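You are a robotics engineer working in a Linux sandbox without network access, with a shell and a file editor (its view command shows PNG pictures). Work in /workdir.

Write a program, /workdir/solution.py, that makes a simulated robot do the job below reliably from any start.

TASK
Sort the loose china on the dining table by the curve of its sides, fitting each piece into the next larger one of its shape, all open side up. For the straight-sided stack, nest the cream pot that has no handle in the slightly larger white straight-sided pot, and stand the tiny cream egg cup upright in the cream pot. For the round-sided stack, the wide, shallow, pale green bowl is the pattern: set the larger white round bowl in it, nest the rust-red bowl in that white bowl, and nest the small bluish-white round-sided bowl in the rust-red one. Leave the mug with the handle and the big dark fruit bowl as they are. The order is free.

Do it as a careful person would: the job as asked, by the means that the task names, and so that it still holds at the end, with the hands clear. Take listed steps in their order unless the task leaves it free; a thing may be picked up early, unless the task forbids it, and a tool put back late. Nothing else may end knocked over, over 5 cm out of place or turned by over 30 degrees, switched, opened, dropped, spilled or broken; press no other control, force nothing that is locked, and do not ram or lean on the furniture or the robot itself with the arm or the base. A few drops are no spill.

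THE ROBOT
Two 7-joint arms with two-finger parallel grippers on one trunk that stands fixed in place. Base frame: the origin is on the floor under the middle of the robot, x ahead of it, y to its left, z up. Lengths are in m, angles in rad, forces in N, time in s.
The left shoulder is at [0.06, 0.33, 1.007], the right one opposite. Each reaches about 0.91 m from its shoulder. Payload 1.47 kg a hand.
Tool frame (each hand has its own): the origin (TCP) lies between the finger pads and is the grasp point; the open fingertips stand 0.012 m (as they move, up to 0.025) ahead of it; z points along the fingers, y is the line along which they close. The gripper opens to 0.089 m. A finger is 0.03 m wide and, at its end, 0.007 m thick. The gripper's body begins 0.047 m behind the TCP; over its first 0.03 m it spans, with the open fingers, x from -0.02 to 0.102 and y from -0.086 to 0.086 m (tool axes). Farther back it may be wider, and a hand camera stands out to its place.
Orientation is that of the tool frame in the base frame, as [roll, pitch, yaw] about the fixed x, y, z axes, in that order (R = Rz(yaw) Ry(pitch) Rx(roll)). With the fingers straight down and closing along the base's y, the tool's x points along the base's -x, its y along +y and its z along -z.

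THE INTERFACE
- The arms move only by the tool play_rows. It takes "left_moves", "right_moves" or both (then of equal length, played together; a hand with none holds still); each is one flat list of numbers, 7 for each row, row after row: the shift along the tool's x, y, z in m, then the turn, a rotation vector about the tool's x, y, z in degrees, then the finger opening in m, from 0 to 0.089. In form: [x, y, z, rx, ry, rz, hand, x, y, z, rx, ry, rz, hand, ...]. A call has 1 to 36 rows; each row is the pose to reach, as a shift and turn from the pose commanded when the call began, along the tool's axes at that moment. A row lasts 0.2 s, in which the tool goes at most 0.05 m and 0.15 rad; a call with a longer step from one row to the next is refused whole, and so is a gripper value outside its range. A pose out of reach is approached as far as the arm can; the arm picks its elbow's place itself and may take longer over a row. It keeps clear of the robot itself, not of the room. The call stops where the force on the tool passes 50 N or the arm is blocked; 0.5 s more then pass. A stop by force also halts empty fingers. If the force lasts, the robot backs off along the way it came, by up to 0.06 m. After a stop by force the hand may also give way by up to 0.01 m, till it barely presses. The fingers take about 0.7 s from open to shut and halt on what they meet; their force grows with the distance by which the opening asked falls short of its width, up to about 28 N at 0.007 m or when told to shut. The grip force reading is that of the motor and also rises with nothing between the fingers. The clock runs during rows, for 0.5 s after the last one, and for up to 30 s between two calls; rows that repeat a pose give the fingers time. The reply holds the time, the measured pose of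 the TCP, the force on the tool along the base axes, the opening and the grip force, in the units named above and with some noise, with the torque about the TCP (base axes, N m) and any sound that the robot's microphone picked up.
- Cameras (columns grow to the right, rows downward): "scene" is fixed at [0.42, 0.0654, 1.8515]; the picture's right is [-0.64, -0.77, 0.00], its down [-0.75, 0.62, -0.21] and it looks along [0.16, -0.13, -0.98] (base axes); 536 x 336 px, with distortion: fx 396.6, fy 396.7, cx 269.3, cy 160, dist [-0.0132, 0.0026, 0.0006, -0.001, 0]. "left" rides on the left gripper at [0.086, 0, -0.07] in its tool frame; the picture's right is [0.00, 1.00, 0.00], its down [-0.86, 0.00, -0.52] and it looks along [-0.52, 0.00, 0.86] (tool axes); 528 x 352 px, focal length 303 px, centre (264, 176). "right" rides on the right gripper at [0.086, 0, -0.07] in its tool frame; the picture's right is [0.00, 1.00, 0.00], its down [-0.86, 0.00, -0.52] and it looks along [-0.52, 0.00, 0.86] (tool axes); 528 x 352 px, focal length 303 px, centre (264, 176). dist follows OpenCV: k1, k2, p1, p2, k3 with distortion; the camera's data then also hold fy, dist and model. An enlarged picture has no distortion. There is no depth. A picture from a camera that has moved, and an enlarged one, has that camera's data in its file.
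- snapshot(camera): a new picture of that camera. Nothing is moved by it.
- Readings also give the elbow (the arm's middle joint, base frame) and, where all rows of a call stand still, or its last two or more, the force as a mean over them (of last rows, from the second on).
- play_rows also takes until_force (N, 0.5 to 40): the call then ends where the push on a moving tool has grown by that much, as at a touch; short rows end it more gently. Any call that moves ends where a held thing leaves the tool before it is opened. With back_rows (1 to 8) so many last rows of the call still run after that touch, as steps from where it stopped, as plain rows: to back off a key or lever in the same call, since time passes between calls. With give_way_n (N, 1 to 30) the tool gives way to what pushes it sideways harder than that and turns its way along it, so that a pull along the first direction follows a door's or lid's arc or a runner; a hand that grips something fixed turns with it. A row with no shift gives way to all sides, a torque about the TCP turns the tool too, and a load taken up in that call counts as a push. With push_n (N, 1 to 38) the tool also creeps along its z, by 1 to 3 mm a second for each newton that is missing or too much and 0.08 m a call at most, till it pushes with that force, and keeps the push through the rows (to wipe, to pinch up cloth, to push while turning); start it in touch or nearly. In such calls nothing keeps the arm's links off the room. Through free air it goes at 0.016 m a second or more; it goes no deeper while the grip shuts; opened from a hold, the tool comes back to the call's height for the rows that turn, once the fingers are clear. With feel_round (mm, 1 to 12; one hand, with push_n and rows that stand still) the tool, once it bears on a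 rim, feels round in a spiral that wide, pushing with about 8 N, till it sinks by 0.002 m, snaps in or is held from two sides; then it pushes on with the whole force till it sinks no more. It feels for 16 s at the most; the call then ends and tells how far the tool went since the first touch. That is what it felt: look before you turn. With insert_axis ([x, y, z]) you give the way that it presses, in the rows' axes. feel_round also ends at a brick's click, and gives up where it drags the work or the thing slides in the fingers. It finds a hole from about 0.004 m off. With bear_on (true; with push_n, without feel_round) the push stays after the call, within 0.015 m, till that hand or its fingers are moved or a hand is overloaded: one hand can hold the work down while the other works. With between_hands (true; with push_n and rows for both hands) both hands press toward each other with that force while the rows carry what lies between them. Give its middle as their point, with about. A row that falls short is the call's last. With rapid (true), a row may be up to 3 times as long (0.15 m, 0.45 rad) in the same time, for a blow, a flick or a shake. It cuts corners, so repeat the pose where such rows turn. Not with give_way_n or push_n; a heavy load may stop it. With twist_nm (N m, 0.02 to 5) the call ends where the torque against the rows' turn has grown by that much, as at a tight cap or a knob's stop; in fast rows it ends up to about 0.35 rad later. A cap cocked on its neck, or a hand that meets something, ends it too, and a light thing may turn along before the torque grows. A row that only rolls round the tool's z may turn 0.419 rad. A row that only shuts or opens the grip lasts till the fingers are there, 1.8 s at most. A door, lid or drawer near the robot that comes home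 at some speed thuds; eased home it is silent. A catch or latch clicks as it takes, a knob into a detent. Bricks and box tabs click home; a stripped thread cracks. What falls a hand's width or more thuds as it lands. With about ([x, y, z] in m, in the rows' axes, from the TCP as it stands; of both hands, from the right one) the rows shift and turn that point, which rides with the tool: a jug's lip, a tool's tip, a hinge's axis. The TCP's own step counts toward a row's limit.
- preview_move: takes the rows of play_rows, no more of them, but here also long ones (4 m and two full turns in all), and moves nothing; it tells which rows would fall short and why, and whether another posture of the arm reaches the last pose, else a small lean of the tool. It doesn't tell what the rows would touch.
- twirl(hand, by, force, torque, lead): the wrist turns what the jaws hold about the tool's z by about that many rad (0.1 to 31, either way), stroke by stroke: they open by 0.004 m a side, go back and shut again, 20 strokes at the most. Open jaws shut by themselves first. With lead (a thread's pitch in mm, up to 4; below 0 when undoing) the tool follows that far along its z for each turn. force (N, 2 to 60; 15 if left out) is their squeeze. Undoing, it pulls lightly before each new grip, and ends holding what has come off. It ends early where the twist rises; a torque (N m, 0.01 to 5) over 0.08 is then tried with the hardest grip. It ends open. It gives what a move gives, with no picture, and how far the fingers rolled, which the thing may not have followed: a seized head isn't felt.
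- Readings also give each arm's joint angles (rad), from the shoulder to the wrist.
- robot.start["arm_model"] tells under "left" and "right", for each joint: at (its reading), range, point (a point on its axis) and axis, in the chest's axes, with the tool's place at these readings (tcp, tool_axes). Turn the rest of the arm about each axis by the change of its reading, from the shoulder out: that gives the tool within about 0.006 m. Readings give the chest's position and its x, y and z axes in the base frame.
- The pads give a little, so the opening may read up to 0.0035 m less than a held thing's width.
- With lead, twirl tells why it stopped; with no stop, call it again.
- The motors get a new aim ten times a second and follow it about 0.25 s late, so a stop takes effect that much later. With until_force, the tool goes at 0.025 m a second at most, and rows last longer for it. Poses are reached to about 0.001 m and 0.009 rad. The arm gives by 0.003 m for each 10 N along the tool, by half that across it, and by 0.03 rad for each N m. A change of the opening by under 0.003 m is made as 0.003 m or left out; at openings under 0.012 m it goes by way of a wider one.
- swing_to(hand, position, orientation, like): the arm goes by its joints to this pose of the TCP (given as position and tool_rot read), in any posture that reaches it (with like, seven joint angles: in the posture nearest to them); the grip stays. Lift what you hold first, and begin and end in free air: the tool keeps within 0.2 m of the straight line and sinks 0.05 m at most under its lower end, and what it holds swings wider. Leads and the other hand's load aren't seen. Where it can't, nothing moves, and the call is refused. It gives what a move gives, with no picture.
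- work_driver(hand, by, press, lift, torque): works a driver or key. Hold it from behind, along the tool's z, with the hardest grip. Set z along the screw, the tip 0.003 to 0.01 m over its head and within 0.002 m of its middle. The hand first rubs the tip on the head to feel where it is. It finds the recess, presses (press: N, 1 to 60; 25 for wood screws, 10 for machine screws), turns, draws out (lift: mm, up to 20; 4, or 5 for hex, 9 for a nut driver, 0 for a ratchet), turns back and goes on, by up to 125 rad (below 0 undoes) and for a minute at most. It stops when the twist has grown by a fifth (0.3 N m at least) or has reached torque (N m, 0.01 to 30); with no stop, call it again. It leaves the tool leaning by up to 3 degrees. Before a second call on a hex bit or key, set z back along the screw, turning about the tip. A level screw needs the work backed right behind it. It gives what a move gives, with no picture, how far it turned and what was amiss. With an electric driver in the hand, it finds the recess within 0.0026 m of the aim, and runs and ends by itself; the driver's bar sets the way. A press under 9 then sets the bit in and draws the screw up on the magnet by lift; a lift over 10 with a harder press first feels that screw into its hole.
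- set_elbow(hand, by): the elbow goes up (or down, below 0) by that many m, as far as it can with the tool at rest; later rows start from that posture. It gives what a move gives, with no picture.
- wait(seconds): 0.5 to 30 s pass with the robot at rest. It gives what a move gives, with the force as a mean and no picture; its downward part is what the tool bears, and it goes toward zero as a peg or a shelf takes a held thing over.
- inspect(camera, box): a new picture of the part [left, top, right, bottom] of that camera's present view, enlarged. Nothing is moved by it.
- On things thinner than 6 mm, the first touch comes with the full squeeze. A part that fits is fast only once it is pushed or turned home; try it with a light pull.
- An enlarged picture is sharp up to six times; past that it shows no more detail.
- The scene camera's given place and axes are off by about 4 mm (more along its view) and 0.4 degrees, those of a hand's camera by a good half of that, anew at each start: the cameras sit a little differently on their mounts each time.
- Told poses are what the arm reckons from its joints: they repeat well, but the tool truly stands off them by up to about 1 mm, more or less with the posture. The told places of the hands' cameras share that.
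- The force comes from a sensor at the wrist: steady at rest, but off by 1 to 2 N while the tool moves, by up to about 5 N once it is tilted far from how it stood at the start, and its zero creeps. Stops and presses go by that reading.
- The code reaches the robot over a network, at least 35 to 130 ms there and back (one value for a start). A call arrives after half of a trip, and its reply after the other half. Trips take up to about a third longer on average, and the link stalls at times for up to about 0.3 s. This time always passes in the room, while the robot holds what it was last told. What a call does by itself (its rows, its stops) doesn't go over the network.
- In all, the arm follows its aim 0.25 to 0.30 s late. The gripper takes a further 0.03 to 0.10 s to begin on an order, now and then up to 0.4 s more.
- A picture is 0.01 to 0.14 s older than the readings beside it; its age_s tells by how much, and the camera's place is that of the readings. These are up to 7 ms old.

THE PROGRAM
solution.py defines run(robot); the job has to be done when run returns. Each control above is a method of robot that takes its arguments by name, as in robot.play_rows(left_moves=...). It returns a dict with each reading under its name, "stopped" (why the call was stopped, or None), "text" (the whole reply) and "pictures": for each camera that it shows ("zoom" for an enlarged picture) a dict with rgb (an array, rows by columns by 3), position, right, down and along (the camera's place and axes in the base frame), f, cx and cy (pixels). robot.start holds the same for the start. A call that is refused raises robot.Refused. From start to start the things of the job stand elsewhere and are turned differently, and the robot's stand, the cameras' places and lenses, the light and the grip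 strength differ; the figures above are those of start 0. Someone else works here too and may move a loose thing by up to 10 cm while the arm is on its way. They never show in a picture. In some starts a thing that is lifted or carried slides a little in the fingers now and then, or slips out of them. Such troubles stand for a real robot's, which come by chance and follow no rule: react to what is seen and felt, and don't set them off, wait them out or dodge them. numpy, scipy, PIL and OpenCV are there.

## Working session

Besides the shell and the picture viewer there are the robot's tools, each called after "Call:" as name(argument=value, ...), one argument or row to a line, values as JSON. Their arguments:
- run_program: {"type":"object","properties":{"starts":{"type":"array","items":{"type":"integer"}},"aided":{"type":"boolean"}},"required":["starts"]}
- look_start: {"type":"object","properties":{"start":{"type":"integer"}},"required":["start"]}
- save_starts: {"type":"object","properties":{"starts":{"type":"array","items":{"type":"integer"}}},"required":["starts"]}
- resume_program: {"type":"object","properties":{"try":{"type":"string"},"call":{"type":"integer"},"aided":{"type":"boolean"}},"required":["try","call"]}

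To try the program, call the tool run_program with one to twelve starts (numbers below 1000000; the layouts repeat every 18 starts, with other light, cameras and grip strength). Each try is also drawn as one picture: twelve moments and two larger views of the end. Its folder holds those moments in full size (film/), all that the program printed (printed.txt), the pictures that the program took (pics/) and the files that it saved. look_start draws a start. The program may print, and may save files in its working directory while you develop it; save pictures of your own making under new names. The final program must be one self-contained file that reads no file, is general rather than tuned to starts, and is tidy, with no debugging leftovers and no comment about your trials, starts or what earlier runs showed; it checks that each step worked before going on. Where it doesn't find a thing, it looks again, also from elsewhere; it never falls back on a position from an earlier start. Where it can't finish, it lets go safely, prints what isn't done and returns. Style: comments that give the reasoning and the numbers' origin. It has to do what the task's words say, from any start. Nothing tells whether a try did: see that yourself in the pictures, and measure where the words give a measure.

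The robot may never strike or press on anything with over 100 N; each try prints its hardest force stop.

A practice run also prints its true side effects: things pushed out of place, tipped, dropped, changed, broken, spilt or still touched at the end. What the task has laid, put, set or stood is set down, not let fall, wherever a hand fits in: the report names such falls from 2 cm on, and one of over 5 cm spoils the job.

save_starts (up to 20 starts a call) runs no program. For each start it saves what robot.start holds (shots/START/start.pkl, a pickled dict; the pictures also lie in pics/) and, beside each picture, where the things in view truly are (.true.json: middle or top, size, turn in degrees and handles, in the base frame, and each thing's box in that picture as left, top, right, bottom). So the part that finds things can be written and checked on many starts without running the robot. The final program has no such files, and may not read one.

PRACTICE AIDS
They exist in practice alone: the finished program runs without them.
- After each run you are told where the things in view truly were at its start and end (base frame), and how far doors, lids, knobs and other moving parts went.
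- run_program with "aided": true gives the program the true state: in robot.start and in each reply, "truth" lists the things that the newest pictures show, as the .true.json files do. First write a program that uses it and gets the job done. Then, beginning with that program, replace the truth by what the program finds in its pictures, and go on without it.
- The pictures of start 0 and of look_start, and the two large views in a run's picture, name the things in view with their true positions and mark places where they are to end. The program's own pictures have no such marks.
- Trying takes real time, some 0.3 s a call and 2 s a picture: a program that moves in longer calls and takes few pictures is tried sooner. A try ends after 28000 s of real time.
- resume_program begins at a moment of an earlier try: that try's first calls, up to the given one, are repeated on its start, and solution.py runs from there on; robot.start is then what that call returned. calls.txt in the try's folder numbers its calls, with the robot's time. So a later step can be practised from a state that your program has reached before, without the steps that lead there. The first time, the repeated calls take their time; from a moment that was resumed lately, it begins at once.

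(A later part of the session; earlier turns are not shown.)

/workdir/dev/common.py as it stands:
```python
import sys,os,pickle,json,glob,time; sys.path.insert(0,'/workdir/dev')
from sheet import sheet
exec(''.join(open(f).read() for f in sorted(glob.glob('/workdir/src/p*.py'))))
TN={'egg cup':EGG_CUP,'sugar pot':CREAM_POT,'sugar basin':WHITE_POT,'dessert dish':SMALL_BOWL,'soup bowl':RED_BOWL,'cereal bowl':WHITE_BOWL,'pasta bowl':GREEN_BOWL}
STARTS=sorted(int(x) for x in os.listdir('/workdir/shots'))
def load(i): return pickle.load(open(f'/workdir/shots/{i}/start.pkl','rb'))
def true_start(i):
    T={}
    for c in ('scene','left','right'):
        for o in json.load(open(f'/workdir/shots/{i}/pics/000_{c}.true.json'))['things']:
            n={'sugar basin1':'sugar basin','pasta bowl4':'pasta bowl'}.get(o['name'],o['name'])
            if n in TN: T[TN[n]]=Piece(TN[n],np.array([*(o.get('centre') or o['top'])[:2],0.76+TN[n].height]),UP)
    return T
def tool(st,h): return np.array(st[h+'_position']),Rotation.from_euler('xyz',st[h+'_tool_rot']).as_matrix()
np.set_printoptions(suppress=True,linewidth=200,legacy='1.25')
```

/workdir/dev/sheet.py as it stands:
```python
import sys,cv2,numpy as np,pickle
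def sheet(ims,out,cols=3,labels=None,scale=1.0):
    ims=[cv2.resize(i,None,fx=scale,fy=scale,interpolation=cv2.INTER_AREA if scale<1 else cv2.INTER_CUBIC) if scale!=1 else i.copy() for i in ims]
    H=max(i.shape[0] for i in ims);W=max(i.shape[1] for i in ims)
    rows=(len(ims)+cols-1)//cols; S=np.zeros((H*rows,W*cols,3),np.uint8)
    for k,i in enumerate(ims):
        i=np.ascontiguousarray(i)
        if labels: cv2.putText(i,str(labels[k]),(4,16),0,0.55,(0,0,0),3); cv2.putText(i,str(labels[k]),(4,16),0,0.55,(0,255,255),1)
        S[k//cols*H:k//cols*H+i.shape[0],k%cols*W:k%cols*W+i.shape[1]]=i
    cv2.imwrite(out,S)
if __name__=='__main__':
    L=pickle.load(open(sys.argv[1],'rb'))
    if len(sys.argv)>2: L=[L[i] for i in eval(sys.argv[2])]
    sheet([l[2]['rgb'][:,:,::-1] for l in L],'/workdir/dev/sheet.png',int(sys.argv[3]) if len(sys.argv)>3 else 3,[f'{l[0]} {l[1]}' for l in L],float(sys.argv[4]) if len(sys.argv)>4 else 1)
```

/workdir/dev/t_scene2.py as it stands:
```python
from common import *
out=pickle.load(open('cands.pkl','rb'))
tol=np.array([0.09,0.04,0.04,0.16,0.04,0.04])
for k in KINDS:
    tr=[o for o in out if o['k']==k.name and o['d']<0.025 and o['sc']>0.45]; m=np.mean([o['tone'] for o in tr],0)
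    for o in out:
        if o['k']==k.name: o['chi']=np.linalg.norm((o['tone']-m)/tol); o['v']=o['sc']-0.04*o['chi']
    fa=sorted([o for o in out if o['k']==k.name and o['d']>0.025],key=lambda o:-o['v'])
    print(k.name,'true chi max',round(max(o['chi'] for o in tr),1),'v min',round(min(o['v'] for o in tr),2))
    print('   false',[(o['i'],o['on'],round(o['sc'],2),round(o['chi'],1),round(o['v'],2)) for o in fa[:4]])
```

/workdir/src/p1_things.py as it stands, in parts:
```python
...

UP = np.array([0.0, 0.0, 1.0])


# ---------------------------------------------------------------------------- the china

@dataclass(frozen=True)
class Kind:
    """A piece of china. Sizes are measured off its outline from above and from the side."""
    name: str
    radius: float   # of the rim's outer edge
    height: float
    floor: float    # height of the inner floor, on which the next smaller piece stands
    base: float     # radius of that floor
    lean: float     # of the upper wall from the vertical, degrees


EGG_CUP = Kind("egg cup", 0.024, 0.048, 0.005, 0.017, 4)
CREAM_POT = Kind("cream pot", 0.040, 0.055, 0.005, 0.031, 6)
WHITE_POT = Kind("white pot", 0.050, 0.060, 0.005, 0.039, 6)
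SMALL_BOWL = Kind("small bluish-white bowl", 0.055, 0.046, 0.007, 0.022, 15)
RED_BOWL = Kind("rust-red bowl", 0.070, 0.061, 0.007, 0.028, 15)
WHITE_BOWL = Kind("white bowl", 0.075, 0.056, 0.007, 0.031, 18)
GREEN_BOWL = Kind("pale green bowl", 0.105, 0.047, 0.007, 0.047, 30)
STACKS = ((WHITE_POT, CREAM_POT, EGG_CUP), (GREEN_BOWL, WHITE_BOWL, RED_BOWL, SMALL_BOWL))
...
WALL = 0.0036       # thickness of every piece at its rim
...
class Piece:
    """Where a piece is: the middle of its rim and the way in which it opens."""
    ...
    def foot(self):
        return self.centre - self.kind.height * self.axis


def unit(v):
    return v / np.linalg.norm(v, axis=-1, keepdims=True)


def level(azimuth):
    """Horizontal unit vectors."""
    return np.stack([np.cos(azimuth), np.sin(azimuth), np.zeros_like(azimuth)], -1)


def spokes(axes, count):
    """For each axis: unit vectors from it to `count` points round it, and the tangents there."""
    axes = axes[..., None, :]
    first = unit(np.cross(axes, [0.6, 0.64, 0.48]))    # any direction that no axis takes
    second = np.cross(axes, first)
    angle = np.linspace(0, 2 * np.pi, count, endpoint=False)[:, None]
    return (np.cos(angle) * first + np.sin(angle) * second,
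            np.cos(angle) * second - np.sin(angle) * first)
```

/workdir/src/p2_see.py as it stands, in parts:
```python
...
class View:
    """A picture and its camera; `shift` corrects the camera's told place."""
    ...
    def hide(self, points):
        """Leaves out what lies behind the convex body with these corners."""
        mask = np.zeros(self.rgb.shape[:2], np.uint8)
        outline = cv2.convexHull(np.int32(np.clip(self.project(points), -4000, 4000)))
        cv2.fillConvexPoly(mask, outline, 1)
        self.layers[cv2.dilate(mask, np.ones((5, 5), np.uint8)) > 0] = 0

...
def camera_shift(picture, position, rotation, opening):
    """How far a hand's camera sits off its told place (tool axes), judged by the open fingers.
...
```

View /workdir/start0/pics/000_scene.png

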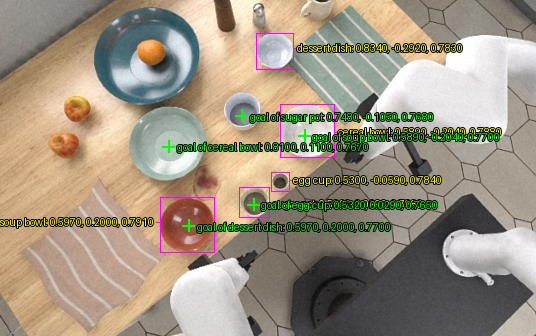

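```bash
cd /workdir/dev; python3 -c "
from common import *
s=load(0)
for h in ('left','right'):
    m=s['arm_model'][h]; print(h, m.keys() if isinstance(m,dict) else type(m))
    for j in (m['joints'] if 'joints' in m else m): print('  ',j)
for i in range(0,18): s=load(i); print(i,s['left_position'],s['left_joint angles'],s['right_position'],s['right_joint angles'], np.round(s['pictures']['scene']['position'],2))
"; python3 t_scene2.py; head -c 1500 ../runs/007_start0/calls.txt
```

```text
left dict_keys(['at', 'range', 'point', 'axis', 'slides', 'tcp', 'tool_axes'])
   at
   range
   point
   axis
   slides
   tcp
   tool_axes
right dict_keys(['at', 'range', 'point', 'axis', 'slides', 'tcp', 'tool_axes'])
   at
   range
   point
   axis
   slides
   tcp
   tool_axes
0 [0.4252, 0.1826, 1.0548] [0.682, -0.3, -0.257, 2.086, -0.077, 1.347, -2.688] [0.4456, -0.2088, 1.1113] [1.684, -0.597, -0.984, 1.852, -0.489, 1.641, -2.389] [0.42 0.07 1.85]
1 [0.3843, 0.0771, 1.141] [0.688, -0.197, -0.023, 1.752, -0.002, 1.587, -2.477] [0.3575, -0.2933, 1.1172] [1.307, -0.887, -0.656, 2.096, -0.504, 1.784, -2.407] [ 0.58 -0.32  1.84]
2 [0.4451, 0.1262, 1.0623] [0.93, -0.162, -0.405, 1.929, -0.065, 1.363, -2.599] [0.3974, -0.2374, 1.1041] [1.349, -0.66, -0.733, 2.037, -0.424, 1.623, -2.435] [ 0.69 -0.05  1.84]
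3 [0.4355, 0.1565, 1.0584] [1.433, -0.361, -0.845, 2.005, -0.272, 1.389, -2.468] [0.3968, -0.2371, 1.0545] [1.321, -0.689, -0.764, 2.19, -0.456, 1.494, -2.423] [ 0.51 -0.18  1.86]
4 [0.4198, 0.1961, 1.0506] [1.482, -0.574, -0.873, 2.107, -0.433, 1.442, -2.384] [0.4494, -0.1103, 1.054] [0.602, -0.11, -0.084, 1.913, -0.01, 1.339, -2.62] [0.53 0.17 1.88]
5 [0.4476, 0.1178, 1.0324] [0.728, -0.127, -0.213, 1.99, -0.028, 1.278, -2.616] [0.4151, -0.2038, 1.034] [1.391, -0.565, -0.833, 2.175, -0.415, 1.388, -2.419] [0.78 0.04 1.8 ]
6 [0.3561, 0.1633, 1.117] [1.061, -0.499, -0.394, 2.037, -0.185, 1.571, -2.429] [0.3383, -0.1971, 1.123] [1.103, -0.63, -0.428, 2.087, -0.248, 1.639, -2.409] [ 0.46 -0.15  1.88]
7 [0.3816, 0.0871, 1.1314] [0.726, -0.232, -0.068, 1.813, -0.016, 1.56, -2.48] [0.3942, -0.2429, 1.0894] [1.33, -0.688, -0.733, 2.093, -0.44, 1.595, -2.428] [ 0.57 -0.24  1.84]
8 [0.389, 0.0435, 1.0483] [0.581, -0.147, 0.126, 1.967, 0.019, 1.321, -2.442] [0.3916, -0.3302, 1.089] [1.004, -0.707, -0.674, 2.131, -0.417, 1.597, -2.697] [ 0.83 -0.28  1.79]
9 [0.3715, 0.1251, 1.1223] [0.922, -0.353, -0.267, 1.934, -0.091, 1.55, -2.468] [0.3924, -0.2452, 1.1029] [1.335, -0.689, -0.723, 2.056, -0.435, 1.634, -2.433] [0.71 0.12 1.84]
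10 [0.4157, 0.203, 1.0649] [1.48, -0.606, -0.85, 2.082, -0.443, 1.494, -2.379] [0.3686, -0.1323, 1.0803] [0.986, -0.407, -0.332, 2.089, -0.131, 1.44, -2.445] [ 0.5  -0.05  1.83]
11 [0.3369, 0.2009, 1.1244] [1.107, -0.641, -0.429, 2.087, -0.253, 1.648, -2.403] [0.3685, -0.1347, 1.0789] [1.042, -0.422, -0.379, 2.098, -0.154, 1.438, -2.424] [0.5  0.17 1.82]
12 [0.3773, 0.1038, 1.0945] [0.89, -0.304, -0.223, 1.977, -0.068, 1.461, -2.459] [0.3894, -0.2498, 1.0897] [1.318, -0.717, -0.723, 2.108, -0.45, 1.609, -2.429] [0.82 0.05 1.82]
13 [0.3815, 0.0904, 1.0836] [0.864, -0.267, -0.19, 1.979, -0.052, 1.426, -2.45] [0.4352, -0.2671, 1.0518] [1.56, -0.81, -0.967, 2.087, -0.639, 1.588, -2.379] [0.68 0.02 1.88]
14 [0.3822, 0.0859, 1.1415] [0.658, -0.22, -0.007, 1.772, -0.002, 1.59, -2.491] [0.4046, -0.2246, 1.0722] [1.351, -0.628, -0.766, 2.11, -0.421, 1.518, -2.431] [ 0.52 -0.35  1.81]
15 [0.3437, 0.1883, 1.1142] [1.112, -0.606, -0.436, 2.098, -0.244, 1.602, -2.403] [0.445, -0.128, 1.049] [0.923, -0.166, -0.403, 1.969, -0.068, 1.326, -2.601] [0.75 0.06 1.85]
16 [0.368, 0.1335, 1.1073] [0.944, -0.391, -0.291, 2.004, -0.112, 1.515, -2.464] [0.3445, -0.1849, 1.1407] [1.117, -0.569, -0.426, 2.0, -0.223, 1.667, -2.412] [ 0.63 -0.09  1.86]
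17 [0.4498, 0.1087, 1.0419] [0.478, -0.105, 0.037, 1.941, 0.003, 1.306, -2.628] [0.4022, -0.2285, 1.0745] [1.353, -0.648, -0.764, 2.112, -0.431, 1.534, -2.426] [ 0.93 -0.1   1.83]
white pot true chi max 4.6 v min 0.46
   false [(7, 'small bluish-white bowl', 0.57, 2.2, 0.48), (104, 'small bluish-white bowl', 0.56, 2.2, 0.47), (124, 'small bluish-white bowl', 0.55, 2.2, 0.47), (133, 'small bluish-white bowl', 0.56, 2.3, 0.47)]
cream pot true chi max 3.5 v min 0.44
   false [(112, None, 0.66, 4.7, 0.48), (105, None, 0.64, 4.6, 0.46), (119, None, 0.61, 3.9, 0.45), (130, None, 0.62, 4.3, 0.44)]
egg cup true chi max 4.1 v min 0.47
   false [(138, 'cream pot', 0.58, 5.0, 0.38), (123, 'cream pot', 0.54, 4.6, 0.36), (138, None, 0.64, 7.2, 0.36), (135, 'cream pot', 0.53, 4.5, 0.35)]
pale green bowl true chi max 2.9 v min 0.44
   false [(107, 'pale green bowl', 0.3, 0.8, 0.27), (107, 'pale green bowl', 0.28, 0.6, 0.26), (7, 'pale green bowl', 0.28, 0.7, 0.26), (131, 'pale green bowl', 0.28, 0.7, 0.25)]
white bowl true chi max 2.9 v min 0.55
   false [(4, None, 0.34, 0.3, 0.33), (4, None, 0.32, 0.2, 0.32), (133, None, 0.32, 0.8, 0.29), (107, None, 0.29, 0.5, 0.27)]
rust-red bowl true chi max 3.2 v min 0.46
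   false [(11, None, 0.39, 18.2, -0.33), (11, None, 0.35, 17.5, -0.35), (11, None, 0.37, 18.3, -0.36), (106, None, 0.5, 21.5, -0.36)]
small bluish-white bowl true chi max 3.8 v min 0.48
   false [(8, 'white pot', 0.64, 2.7, 0.53), (17, 'white pot', 0.61, 2.4, 0.51), (124, 'white pot', 0.6, 2.5, 0.5), (123, 'white pot', 0.61, 2.8, 0.5)]
1 2.6 s play_rows
2 6.4 s swing_to
3 6.5 s snapshot
4 9.1 s play_rows
5 10.3 s play_rows
6 12.3 s play_rows
7 13.3 s play_rows
8 14.4 s play_rows
9 15.6 s play_rows
10 16.9 s play_rows
11 17.9 s play_rows
12 19.1 s play_rows
13 20.2 s play_rows
14 21.1 s play_rows
15 22.5 s play_rows
16 23.7 s play_rows
17 25.4 s play_rows
18 26.4 s play_rows
19 27.5 s play_rows
20 28.5 s play_rows
21 29.8 s play_rows
22 31.0 s play_rows
23 32.0 s play_rows
24 33.0 s play_rows
25 34.1 s play_rows
26 36.1 s play_rows
27 37.5 s play_rows
28 39.3 s play_rows
29 40.3 s play_rows
30 41.4 s play_rows
31 42.4 s play_rows
32 44.3 s play_rows
33 45.5 s play_rows
34 46.6 s play_rows
35 47.6 s play_rows
36 48.5 s play_rows
37 49.9 s play_rows
38 51.1 s play_rows
39 52.1 s play_rows
40 53.0 s play_rows
41 54.0 s play_rows
42 55.9 s play_rows
43 56.9 s play_rows
44 58.0 s play_rows
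45 60.3 s play_rows
46 61.3 s play_rows
47 62.4 s play_rows
48 64.0 s play_rows
49 65.2 s play_rows
50 67.2 s play_rows
51 68.2 s play_rows
52 69.4 s play_rows
53 70.8 s play_rows
54 72.2 s play_rows
55 73.2 s play_rows
56 74.7 s play_rows
57 75.8 s play_rows
58 77.4 s play_rows
59 79.5 s play_rows
60 80.8 s play_rows
61 82.6 s play_rows
62 83.4 s play_rows
63 84.5 s play_rows
64 85.5 s play_rows
65 86.5 s play_rows
66 87.7 s play_rows
67 88.8 s play_rows
68 89.8 s play_rows
69 90.9 s play_rows
70 92.1 s play_rows
71 93.4 s play_rows
72 95.0 s play_rows
73 95.8 s play_rows
74 96.9 s play_rows
75 98.7 s play_rows
76 100.6 s play
```

```bash
cd /workdir/dev; python3 -c "
from common import *
s=load(0)
for h in ('left','right'):
    m=s['arm_model'][h]
    for k in ('at','range','point','axis'): print(h,k,m[k])
print(s.keys()); print(s['pictures']['scene'].keys()); print(s['pictures']['left'].keys())
L=pickle.load(open('../runs/005_start0/log.pkl','rb'))
for l in L[:40]: print(l[0],l[1],l[3]['right_joint angles'] if l[1]=='right' else l[3]['left_joint angles'])
"
```

```text
left at [0.68155, -0.30037, -0.25621, 2.08514, -0.07645, 1.34757, -2.68763]
left range [[-3.05433, 3.05433], [-2.02458, 2.05949], [-3.05433, 3.05433], [-0.05236, 3.15905], [-3.05433, 3.05433], [-1.65806, 3.10669], [-3.05433, 3.05433]]
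left point [[0.06, 0.33, 0.0], [0.06, 0.33, 0.0], [-0.0073, 0.3846, 0.2799], [0.0387, 0.3644, 0.2949], [0.357, 0.2159, 0.2946], [0.357, 0.2159, 0.2946], [0.4253, 0.1826, 0.1977]]
left axis [[0.0, 0.0, -1.0], [0.63, 0.7766, 0.0], [0.2297, -0.1864, -0.9553], [0.4215, 0.9037, -0.0749], [-0.8767, 0.4273, 0.2209], [0.438, 0.899, -0.0004], [-0.0003, 0.0006, 1.0]]
right at [1.68459, -0.5976, -0.98419, 1.8511, -0.48852, 1.64078, -2.3897]
right range [[-3.05433, 3.05433], [-2.02458, 2.05949], [-3.05433, 3.05433], [-0.05236, 3.15905], [-3.05433, 3.05433], [-1.65806, 3.10669], [-3.05433, 3.05433]]
right point [[0.06, -0.33, 0.0], [0.06, -0.33, 0.0], [0.0787, -0.4938, 0.2422], [0.1194, -0.465, 0.2586], [0.39, -0.2611, 0.351], [0.39, -0.2611, 0.351], [0.4455, -0.209, 0.2541]]
right axis [[0.0, 0.0, 1.0], [-0.9935, -0.1135, 0.0], [0.0639, -0.559, 0.8267], [-0.6281, 0.6212, 0.4686], [0.7276, 0.6823, 0.0706], [-0.6841, 0.7294, 0.0004], [0.0003, 0.0009, -1.0]]
dict_keys(['stopped', 'text', 't', 'left_position', 'left_tool_rot', 'left_force', 'left_ft_torque', 'left_opening', 'left_finger_force', 'left_joint angles', 'left_elbow', 'right_position', 'right_tool_rot', 'right_force', 'right_ft_torque', 'right_opening', 'right_finger_force', 'right_joint angles', 'right_elbow', 'chest position', 'chest axes', 'pictures', 'arm_model'])
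dict_keys(['position', 'right', 'down', 'along', 'f', 'cx', 'cy', 'fy', 'dist', 'model', 'age_s', 'rgb'])
dict_keys(['position', 'right', 'down', 'along', 'f', 'cx', 'cy', 'age_s', 'rgb'])
 scene [0.293, -0.524, -0.326, 2.342, -0.099, 1.051, -1.829]
pre right [2.496, -0.7, -2.374, 1.772, -0.546, 0.337, -0.567]
closed scene [0.295, -0.522, -0.326, 2.34, -0.099, 1.051, -1.827]
lift scene [0.295, -0.522, -0.326, 2.34, -0.099, 1.051, -1.827]
lift right [2.663, -0.876, -2.492, 1.571, -0.588, 0.332, -0.546]
over scene [0.295, -0.522, -0.326, 2.34, -0.099, 1.051, -1.827]
over right [3.058, -1.452, -1.567, 0.969, -1.503, 1.061, -0.438]
down scene [0.295, -0.522, -0.326, 2.34, -0.099, 1.051, -1.827]
down right [3.061, -1.456, -1.573, 0.972, -1.508, 1.054, -0.431]
open scene [0.295, -0.522, -0.326, 2.34, -0.099, 1.051, -1.827]
away scene [0.295, -0.522, -0.326, 2.34, -0.099, 1.051, -1.827]
away right [3.009, -1.457, -1.58, 1.105, -1.515, 1.035, -0.403]
pre right [2.611, -1.23, -1.564, 1.948, -1.497, 1.203, 0.813]
at right [2.627, -1.281, -1.658, 1.969, -1.6, 1.143, 0.853]
closed scene [0.295, -0.522, -0.326, 2.34, -0.099, 1.051, -1.827]
lift scene [0.295, -0.522, -0.326, 2.34, -0.099, 1.051, -1.827]
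lift right [2.618, -1.258, -1.621, 1.965, -1.559, 1.162, 0.831]
over scene [0.295, -0.522, -0.326, 2.34, -0.099, 1.051, -1.827]
over right [2.712, -1.26, -1.665, 1.297, -1.433, 1.272, 0.562]
down scene [0.295, -0.522, -0.326, 2.34, -0.099, 1.051, -1.827]
down right [2.704, -1.363, -1.742, 1.347, -1.534, 1.168, 0.62]
open scene [0.295, -0.522, -0.326, 2.34, -0.099, 1.051, -1.827]
away scene [0.295, -0.522, -0.326, 2.34, -0.099, 1.051, -1.827]
away right [2.707, -1.271, -1.667, 1.306, -1.443, 1.26, 0.567]
pre right [2.328, -1.203, -1.513, 2.152, -1.496, 1.18, 0.874]
at right [2.346, -1.246, -1.625, 2.173, -1.606, 1.114, 0.904]
closed scene [0.295, -0.522, -0.326, 2.34, -0.099, 1.051, -1.827]
lift scene [0.295, -0.522, -0.326, 2.34, -0.099, 1.051, -1.827]
lift right [2.34, -1.223, -1.583, 2.166, -1.56, 1.136, 0.901]
over scene [0.295, -0.522, -0.326, 2.34, -0.099, 1.051, -1.827]
over right [2.597, -1.183, -1.517, 1.941, -1.436, 1.23, 0.789]
down scene [0.295, -0.522, -0.326, 2.34, -0.099, 1.051, -1.827]
down right [2.618, -1.26, -1.67, 1.986, -1.595, 1.119, 0.866]
open scene [0.295, -0.522, -0.326, 2.34, -0.099, 1.051, -1.827]
away scene [0.295, -0.522, -0.326, 2.34, -0.099, 1.051, -1.827]
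away right [2.595, -1.173, -1.536, 1.946, -1.433, 1.21, 0.791]
```

```bash
cd /workdir; python3 - <<'EOF'
import re
s=open('src/p1_things.py').read()
s=s.replace('''    lean: float     # of the upper wall from the vertical, degrees

''','''    lean: float     # of the upper wall from the vertical, degrees
    depth: float    # how far down the wall the fingers pinch it

''')
s=s.replace('0.005, 0.017, 4)','0.005, 0.017, 4, 0.015)').replace('0.005, 0.031, 6)','0.005, 0.031, 6, 0.012)').replace('0.005, 0.039, 6)','0.005, 0.039, 6, 0.012)')
s=s.replace('0.007, 0.022, 15)','0.007, 0.022, 15, 0.013)').replace('0.007, 0.028, 15)','0.007, 0.028, 15, 0.016)').replace('0.007, 0.031, 18)','0.007, 0.031, 18, 0.020)').replace('0.007, 0.047, 30)','0.007, 0.047, 30, 0.020)')
s=s.replace('''UP = np.array([0.0, 0.0, 1.0])
''','''UP = np.array([0.0, 0.0, 1.0])
TABLE = 0.76    # the dining table's height


class Trouble(Exception):
    """An attempt did not go as planned; the message says how."""
''')
s=s.replace('''        return self.centre - self.kind.height * self.axis

''','''        return self.centre - self.kind.height * self.axis

    def shifted(self, by):
        return Piece(self.kind, self.centre + by, self.axis)

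    def seat(self, kind):
        """Where a piece of that kind is when it stands in the middle of this one."""
        return Piece(kind, self.foot + (self.kind.floor + kind.height) * self.axis, self.axis)

    def hull(self):
        """Points on the outside: round the rim, the belly and the foot."""
        kind, out = self.kind, spokes(self.axis, 24)[0]
        belly = kind.radius - kind.height / 2 * np.tan(np.radians(kind.lean))
        rings = ((0, kind.radius), (0.5, belly), (1, kind.base + WALL))
        return np.vstack([self.centre - share * kind.height * self.axis + radius * out
                          for share, radius in rings])

    def wall_distance(self, points):
        """How far points are from the wall, taken as a cone through the rim."""
        offset = points - self.centre
        height = offset @ self.axis
        radius = np.linalg.norm(offset - height[..., None] * self.axis, axis=-1)
        flat = np.stack([radius - self.kind.radius + WALL / 2, height], -1)
        lean = np.radians(self.kind.lean)
        down = np.array([-np.sin(lean), -np.cos(lean)])
        nearest = np.clip(flat @ down, 0, self.kind.height)[..., None] * down
        return np.linalg.norm(flat - nearest, axis=-1) - WALL / 2


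def standing(kind, point):
    """A piece that stands upright on the table at that place."""
    return Piece(kind, np.array([point[0], point[1], TABLE + kind.height]), UP)


def apart(first, second):
    """The horizontal distance between two points."""
    return np.linalg.norm((first - second)[..., :2], axis=-1)

''')
open('src/p1_things.py','w').write(s)
EOF
cat > src/p5_arm.py <<'EOF'


# ---------------------------------------------------------------------------- the arms

WIDE = 0.089    # the gripper's full opening
TIP = 0.024     # nearly shut fingertips stand this far ahead of the TCP


@dataclass(frozen=True)
class Pose:
    """The TCP's position and the tool's axes (as columns) in the base frame."""
    position: np.ndarray
    rotation: np.ndarray

    @property
    def heading(self):
        """The azimuth of the side on which the hand's camera stands out."""
        return np.arctan2(self.rotation[1, 0], self.rotation[0, 0])

    def shifted(self, by):
        return Pose(self.position + by, self.rotation)

    def place(self, points):
        """Points of the tool frame in the base frame."""
        return self.position + points @ self.rotation.T

    def carrying(self, held):
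        """A piece of the tool frame in the base frame."""
        return Piece(held.kind, self.place(held.centre), self.rotation @ held.axis)

    def holding(self, piece):
        """A piece of the base frame in the tool frame."""
        return Piece(piece.kind, (piece.centre - self.position) @ self.rotation,
                     piece.axis @ self.rotation)


def leaning(heading, lean=0.0):
    """Tool axes with the camera toward `heading` and the fingers leaning that way from plumb."""
    return Rotation.from_euler("xyz", [np.pi, -lean, heading]).as_matrix()


def blend(start, goal, shares, about):
    """Poses between two others, with the tool-frame point `about` on a straight line.

    The heading never passes the robot's own side, where the last joint has its stop.
    """
    ends = [Rotation.from_matrix(leaning(p.heading).T @ p.rotation) for p in (start, goal)]
    turn = (ends[0].inv() * ends[1]).as_rotvec()
    poses = []
    for share in shares:
        rotation = (leaning(start.heading + share * (goal.heading - start.heading))
                    @ (ends[0] * Rotation.from_rotvec(share * turn)).as_matrix())
        point = (1 - share) * start.place(about) + share * goal.place(about)
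        poses.append(Pose(point - rotation @ about, rotation))
    return poses


def finger_corners(opening, side):
    """The corners of one finger (tool frame): 7 mm thick at its tip, 20 mm at the knuckle."""
    tip = np.interp(opening, [0.035, 0.05, 0.07, WIDE], [TIP, 0.022, 0.018, 0.012])
    outline = ((0, tip), (0.008, tip), (0, tip - 0.045), (0.02, tip - 0.045))
    return np.array([(x, side * (opening / 2 + y), z) for x in (-0.016, 0.016) for y, z in outline])


class Arm:
    """One arm with its gripper and camera."""
    REACH = 0.648   # shoulder to wrist with the elbow straight, from robot.start["arm_model"]

    def __init__(self, robot, name):
        self.robot, self.name = robot, name
        self.sign = 1 if name == "left" else -1
        self.shoulder = np.array([0.06, self.sign * 0.33, 1.007])
        self.reply = robot.start
        self.asked = WIDE
        self.parked = False
        self.shift = np.zeros(3)
        self.calibrate(robot.start["pictures"][name])

    def reading(self, what):
        return self.reply[f"{self.name}_{what}"]

    @property
    def pose(self):
        return Pose(np.array(self.reading("position")),
                    Rotation.from_euler("xyz", self.reading("tool_rot")).as_matrix())

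    @property
    def holds(self):
        """Whether a wall is between the shut fingers: it reads 4 mm or more, air reads 0."""
        return (self.asked == 0 and self.reading("opening") > 0.002
                and self.reading("finger_force") > 5)

    def bearing(self, point):
        return np.arctan2(*(point - self.shoulder)[1::-1])

    def stretch(self, pose):
        """The shoulder-to-wrist distance that a pose needs.

        The wrist lies 0.247 m behind the TCP and 0.076 m off the tool's axis, on the side that
        the last joint turns to the shoulder.
        """
        along = pose.rotation[:, 2]
        way = pose.position - 0.247 * along - self.shoulder
        return np.hypot(way @ along, np.linalg.norm(np.cross(way, along)) - 0.076)

    def calibrate(self, picture):
        pose = self.pose
        shift, contrast = camera_shift(picture, pose.position, pose.rotation, self.reading("opening"))
        if contrast > 5:    # the outline of dark fingers on a light ground gives 8 to 10
            self.shift = shift

    def look(self):
        """A new picture from the hand's camera, with the fingers left out."""
        self.reply = self.robot.snapshot(camera=self.name)
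        pose = self.pose
        view = View(self.reply["pictures"][self.name], pose.rotation @ self.shift)
        for side in (1, -1):
            view.hide(pose.place(finger_corners(self.reading("opening"), side)))
        return view

    def follow(self, poses, **options):
        """Goes through the poses, one a row. Returns why it was stopped, if it was."""
        self.parked = False
        while poses:
            # Rows count from the measured pose, which also takes out the arm's sag under load.
            # Twenty of them turn the tool by less than half a turn.
            start, rows = self.pose, []
            for pose in poses[:20]:
                turn = Rotation.from_matrix(start.rotation.T @ pose.rotation)
                rows += [*(pose.position - start.position) @ start.rotation,
                         *turn.as_rotvec(degrees=True), self.asked]
            self.reply = self.robot.play_rows(**{f"{self.name}_moves": list(map(float, rows))}, **options)
            if self.reply["stopped"]:
                return self.reply["stopped"]
            if np.linalg.norm(self.pose.position - pose.position) > 0.008:
                raise Trouble(f"the {self.name} arm falls short of its aim")
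            poses = poses[20:]
        return None

    def line(self, goal, step, about=np.zeros(3)):
        """The rows of a straight move, each at most `step` m and 0.12 rad long."""
        probes = blend(self.pose, goal, np.linspace(0, 1, 9), about)
        need = max(max(np.linalg.norm(b.position - a.position) / step,
                       Rotation.from_matrix(a.rotation.T @ b.rotation).magnitude() / 0.12)
                   for a, b in zip(probes, probes[1:]))
        count = max(1, int(np.ceil(8 * need)))
        return blend(self.pose, goal, np.arange(1, count + 1) / count, about)

    def move(self, goal, opening=None, step=0.035, about=np.zeros(3)):
        """A move through free air."""
        if opening is not None:
            self.asked = opening
        stopped = self.follow(self.line(goal, step, about))
        if stopped:
            raise Trouble(f"the {self.name} arm was stopped: {stopped}")

    def feel(self, goal, force):
        """A slow move that ends at a touch. Returns whether something stopped it."""
        return self.follow(self.line(goal, 0.004), until_force=force) is not None

    def grip(self, opening):
        self.asked = opening
        self.reply = self.robot.play_rows(**{f"{self.name}_moves": [0, 0, 0, 0, 0, 0, opening]})

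    def park(self):
        """Goes beside the table, out of the fixed camera's way and the other arm's.

        The swing also brings the joints back to the middle of their ranges, from where the
        hand can turn either way and reach the whole table.
        """
        if not self.parked:
            position = np.array([0.34, self.sign * 0.5, 1.05])
            turn = Rotation.from_matrix(leaning(self.bearing(position)))
            self.reply = self.robot.swing_to(
                hand=self.name, position=position.tolist(), orientation=turn.as_euler("xyz").tolist(),
                like=[-0.55, -0.2, 0.0, 2.1, 0.0, 1.3, 0.0])
            if self.reply["stopped"]:
                raise Trouble(f"the {self.name} arm was stopped: {self.reply['stopped']}")
            self.parked = True
EOF
cat > src/p6_plan.py <<'EOF'


# ---------------------------------------------------------------------------- planning

STANDOFF = 0.085    # from this far back along the wall the camera sees a piece's whole rim
HEADINGS = np.radians(np.arange(-110, 111, 10))     # about the arm's bearing; the wrist allows these
# The gripper's body and camera (tool frame), with the fingers' links as they stand when shut.
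BODY = np.array([(x, y, z) for x in (-0.02, 0.04, 0.102) for y in (-0.06, 0, 0.06)
                 for z in (-0.047, -0.1)] + [(0, -0.055, -0.033), (0, 0.055, -0.033)])
PINCH_OPENING = 0.024   # puts the inner finger in the middle of the egg cup, the tightest place


@dataclass(frozen=True)
class Pinch:
    """A grip on a piece's wall, with one finger inside and one outside.

    The piece lies toward `side` (+1 or -1) of the tool's y axis. The fingers lie flat on the wall
    and may `slant` along it (rad), which lets the wrist stay nearer to the shoulder.
    """
    kind: Kind
    side: int
    slant: float

    @property
    def down(self):
        """The way down the wall, in the tool frame."""
        return np.array([-np.sin(self.slant), 0, np.cos(self.slant)])

    @property
    def held(self):
        """The piece in the tool frame."""
        kind, lean = self.kind, np.radians(self.kind.lean)
        inward = np.array([0, self.side, 0])
        axis = np.sin(lean) * inward - np.cos(lean) * self.down
        out = -np.cos(lean) * inward - np.sin(lean) * self.down
        # The outer pad touches with its middle, the inner with its edges, 15 mm to each side.
        outer = 0.985 * kind.radius     # the walls are faceted; this is their mean radius
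        radius = (outer + np.sqrt((outer - WALL) ** 2 - 0.015 ** 2)) / 2
        depth = kind.depth - 0.008 * np.sin(self.slant)     # a slanting finger's corner dips
        return Piece(kind, np.array([0, 0, TIP]) - radius * out - depth * self.down, axis)


def pose_for(held, piece, heading):
    """The tool pose, with the camera toward `heading`, that puts a held piece where `piece` is."""
    def frame(axis, ahead):
        across = unit(np.cross(axis, ahead))
        return np.column_stack([np.cross(across, axis), across, axis])

    rotation = frame(piece.axis, level(heading)) @ frame(held.axis, np.array([1.0, 0, 0])).T
    return Pose(piece.centre - rotation @ held.centre, rotation)


def awkwardness(arm, pinch, piece, heading, others, table):
    """What speaks against holding a piece at that place with that heading; inf if it can't be."""
    pose = pose_for(pinch.held, piece, heading)
    back = pose.shifted(-STANDOFF * pose.rotation @ pinch.down)
    stretches = [arm.stretch(p) for p in (pose, back, pose.shifted(STANDOFF * UP))]
    finger = finger_corners(PINCH_OPENING, -pinch.side)
    points = pose.place(np.vstack([finger, (finger[:8] + finger[8:]) / 2 if len(finger) > 8 else finger * [0, 1, 1], BODY]))
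    room = min([other.wall_distance(points).min() for other in others] + [points[:, 2].min() - TABLE])
    if max(stretches) > arm.REACH - 0.008 or room < -0.002:
        return np.inf
    turn = abs(heading - arm.bearing(piece.centre))
    return (max(0, max(stretches) - 0.6) / 0.04             # a nearly straight arm is clumsy
            + max(0, 0.36 - min(stretches)) / 0.04          # and so is a folded one
            + 3 * max(0, 1 - room / 0.02)
            + 2 * table.cluttered(pose.place(BODY)).mean()
            + 0.2 * turn)


@dataclass(frozen=True)
class Plan:
    """Which arm takes a piece how, and with which headings it picks it up and sets it down."""
    arm: Arm
    pinch: Pinch
    pick: float
    put: float
    cost: float


def best_heading(arm, pinch, piece, others, table):
    headings = arm.bearing(piece.centre) + HEADINGS
    costs = [awkwardness(arm, pinch, piece, heading, others, table) for heading in headings]
    return min(zip(costs, headings))


def plans(arms, piece, goal, others, table, slants):
    """All ways to bring a piece to its goal in one carry, the best first."""
    beside_goal = [other for other in others if apart(other.centre, goal.centre) > other.kind.radius]
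    found = []
    for arm in arms:
        for side in (1, -1):
            for slant in slants:
                pinch = Pinch(piece.kind, side, np.radians(slant))
                first, pick = best_heading(arm, pinch, piece, others, table)
                if first < np.inf:
                    second, put = best_heading(arm, pinch, goal, beside_goal, table)
                    found.append(Plan(arm, pinch, pick, put, first + second + slant / 8))
    return sorted((plan for plan in found if plan.cost < np.inf), key=lambda plan: plan.cost)
EOF
python3 - <<'EOF'
s=open('/workdir/src/p6_plan.py').read()
s=s.replace("(finger[:8] + finger[8:]) / 2 if len(finger) > 8 else finger * [0, 1, 1]","finger * [0, 1, 1]")
open('/workdir/src/p6_plan.py','w').write(s)
EOF
cd dev; cat > t_plan.py <<'EOF'
from common import *
class FakeRobot:
    def __init__(s,i): s.start=load(i)
class Tb:
    def cluttered(s,p): return np.zeros(len(p))
r=FakeRobot(0); arms=[Arm(r,'left'),Arm(r,'right')]
print(leaning(0.),leaning(0.,0.5).round(2))
for i in range(18):
    T=true_start(i); out=f'{i:2d} '; t0=time.time()
    for st in STACKS:
        for host,k in zip(st,st[1:]):
            goal=T[host].seat(k); others=[p for q,p in T.items() if q!=k]
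            P=plans(arms,T[k],goal,others,Tb(),(0,10,20,30))
            if P:
                p=P[0]; out+=f"| {k.name[:5]} {p.arm.name[0]} s{p.pinch.side:+d} b{np.degrees(p.pinch.slant):2.0f} {np.degrees(p.pick-p.arm.bearing(T[k].centre)):4.0f} {np.degrees(p.put-p.arm.bearing(goal.centre)):4.0f} c{p.cost:.1f} "
            else: out+=f'| {k.name[:5]} none                    '
            T[k]=goal
    print(out,round(time.time()-t0,1))
EOF
python3 t_plan.py
```

```text
[[ 1.  0.  0.]
 [ 0. -1. -0.]
 [ 0.  0. -1.]] [[ 0.88 -0.    0.48]
 [ 0.   -1.   -0.  ]
 [ 0.48  0.   -0.88]]
 0 | cream r s+1 b 0    0   80 c0.4 | egg c r s+1 b 0    0   80 c1.0 | white l s+1 b 0   50   60 c0.4 | rust- l s+1 b 0    0   80 c0.3 | small r s+1 b30   10   50 c4.9  1.2
 1 | cream r s-1 b10    0  -50 c2.2 | egg c r s+1 b20    0   20 c2.8 | white r s+1 b20    0   60 c3.6 | rust- l s+1 b30    0   50 c4.4 | small r s-1 b30  -20  -50 c4.9  1.1
 2 | cream r s+1 b20    0   30 c3.0 | egg c r s+1 b20    0   20 c3.2 | white l s+1 b 0   70   60 c0.5 | rust- l s+1 b 0    0   80 c0.3 | small r s-1 b30    0  -50 c4.8  1.3
 3 | cream r s+1 b20    0   30 c2.8 | egg c r s+1 b20    0   20 c3.1 | white l s+1 b 0   70   60 c0.5 | rust- l s+1 b 0    0   80 c0.3 | small r s-1 b30    0  -50 c4.8  1.3
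 4 | cream l s+1 b 0    0   80 c0.8 | egg c l s-1 b10    0  -30 c1.9 | white l s+1 b 0   20   50 c0.2 | rust- l s+1 b 0    0   60 c0.2 | small none                     1.3
 5 | cream r s+1 b 0    0   80 c0.5 | egg c r s+1 b 0    0   80 c1.2 | white l s+1 b 0   60   60 c0.4 | rust- l s+1 b 0    0   80 c0.3 | small r s-1 b30    0  -50 c4.8  1.4
 6 | cream r s-1 b 0    0  -80 c0.7 | egg c r s+1 b 0    0   90 c1.3 | white l s+1 b 0   40   60 c0.3 | rust- l s+1 b 0    0   80 c0.3 | small r s+1 b30   10   50 c4.9  1.3
 7 | cream r s+1 b10    0   50 c2.3 | egg c r s+1 b20    0   20 c2.9 | white l s+1 b 0   70   60 c0.5 | rust- l s+1 b 0    0   80 c0.3 | small r s-1 b30    0  -50 c4.8  1.3
 8 | cream r s-1 b20    0  -30 c2.8 | egg c r s+1 b20    0   20 c3.0 | white r s+1 b 0    0   90 c0.7 | rust- l s+1 b 0    0   90 c1.0 | small r s-1 b10  -30  -70 c2.5  1.3
 9 | cream r s+1 b 0    0   80 c0.5 | egg c r s+1 b 0    0   80 c1.1 | white l s+1 b 0   70   60 c0.5 | rust- l s+1 b 0    0   80 c0.3 | small r s-1 b30    0  -50 c4.8  1.2
10 | cream r s+1 b20    0   30 c3.3 | egg c r s-1 b20    0  -20 c3.5 | white l s+1 b 0   30   50 c0.3 | rust- l s+1 b 0    0   60 c0.2 | small none                     1.2
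11 | cream r s+1 b20    0   30 c3.1 | egg c r s+1 b20    0   20 c3.3 | white l s+1 b 0   40   50 c0.3 | rust- l s+1 b 0    0   60 c0.2 | small l s-1 b30  -50    0 c4.7  1.3
12 | cream r s+1 b 0    0   90 c1.3 | egg c r s+1 b20    0   20 c2.6 | white l s+1 b20   60   60 c4.1 | rust- l s+1 b20    0   60 c3.4 | small none                     1.2
13 | cream r s-1 b 0    0  -80 c0.6 | egg c r s+1 b 0    0   80 c1.2 | white l s+1 b 0   70   60 c0.5 | rust- l s+1 b 0    0   80 c0.3 | small r s-1 b30  -10  -50 c4.9  1.2
14 | cream r s+1 b10    0   50 c2.1 | egg c r s-1 b20    0  -20 c2.7 | white l s+1 b 0   90   70 c1.1 | rust- l s+1 b 0    0   90 c0.5 | small r s-1 b20  -10  -50 c3.7  1.2
15 | cream l s+1 b20    0   30 c3.5 | egg c l s-1 b30    0  -10 c3.9 | white l s+1 b 0   40   50 c0.3 | rust- l s+1 b 0    0   60 c0.2 | small none                     1.3
16 | cream r s-1 b10    0  -50 c2.1 | egg c r s+1 b20    0   20 c2.7 | white l s+1 b 0   70   60 c0.5 | rust- l s+1 b 0    0   80 c0.3 | small r s+1 b30    0   50 c4.8  1.3
17 | cream r s+1 b 0    0   80 c0.5 | egg c r s-1 b 0    0  -80 c1.1 | white r s+1 b 0    0   90 c0.7 | rust- l s+1 b 0    0   90 c1.0 | small r s-1 b10  -60  -70 c2.6  1.2
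```

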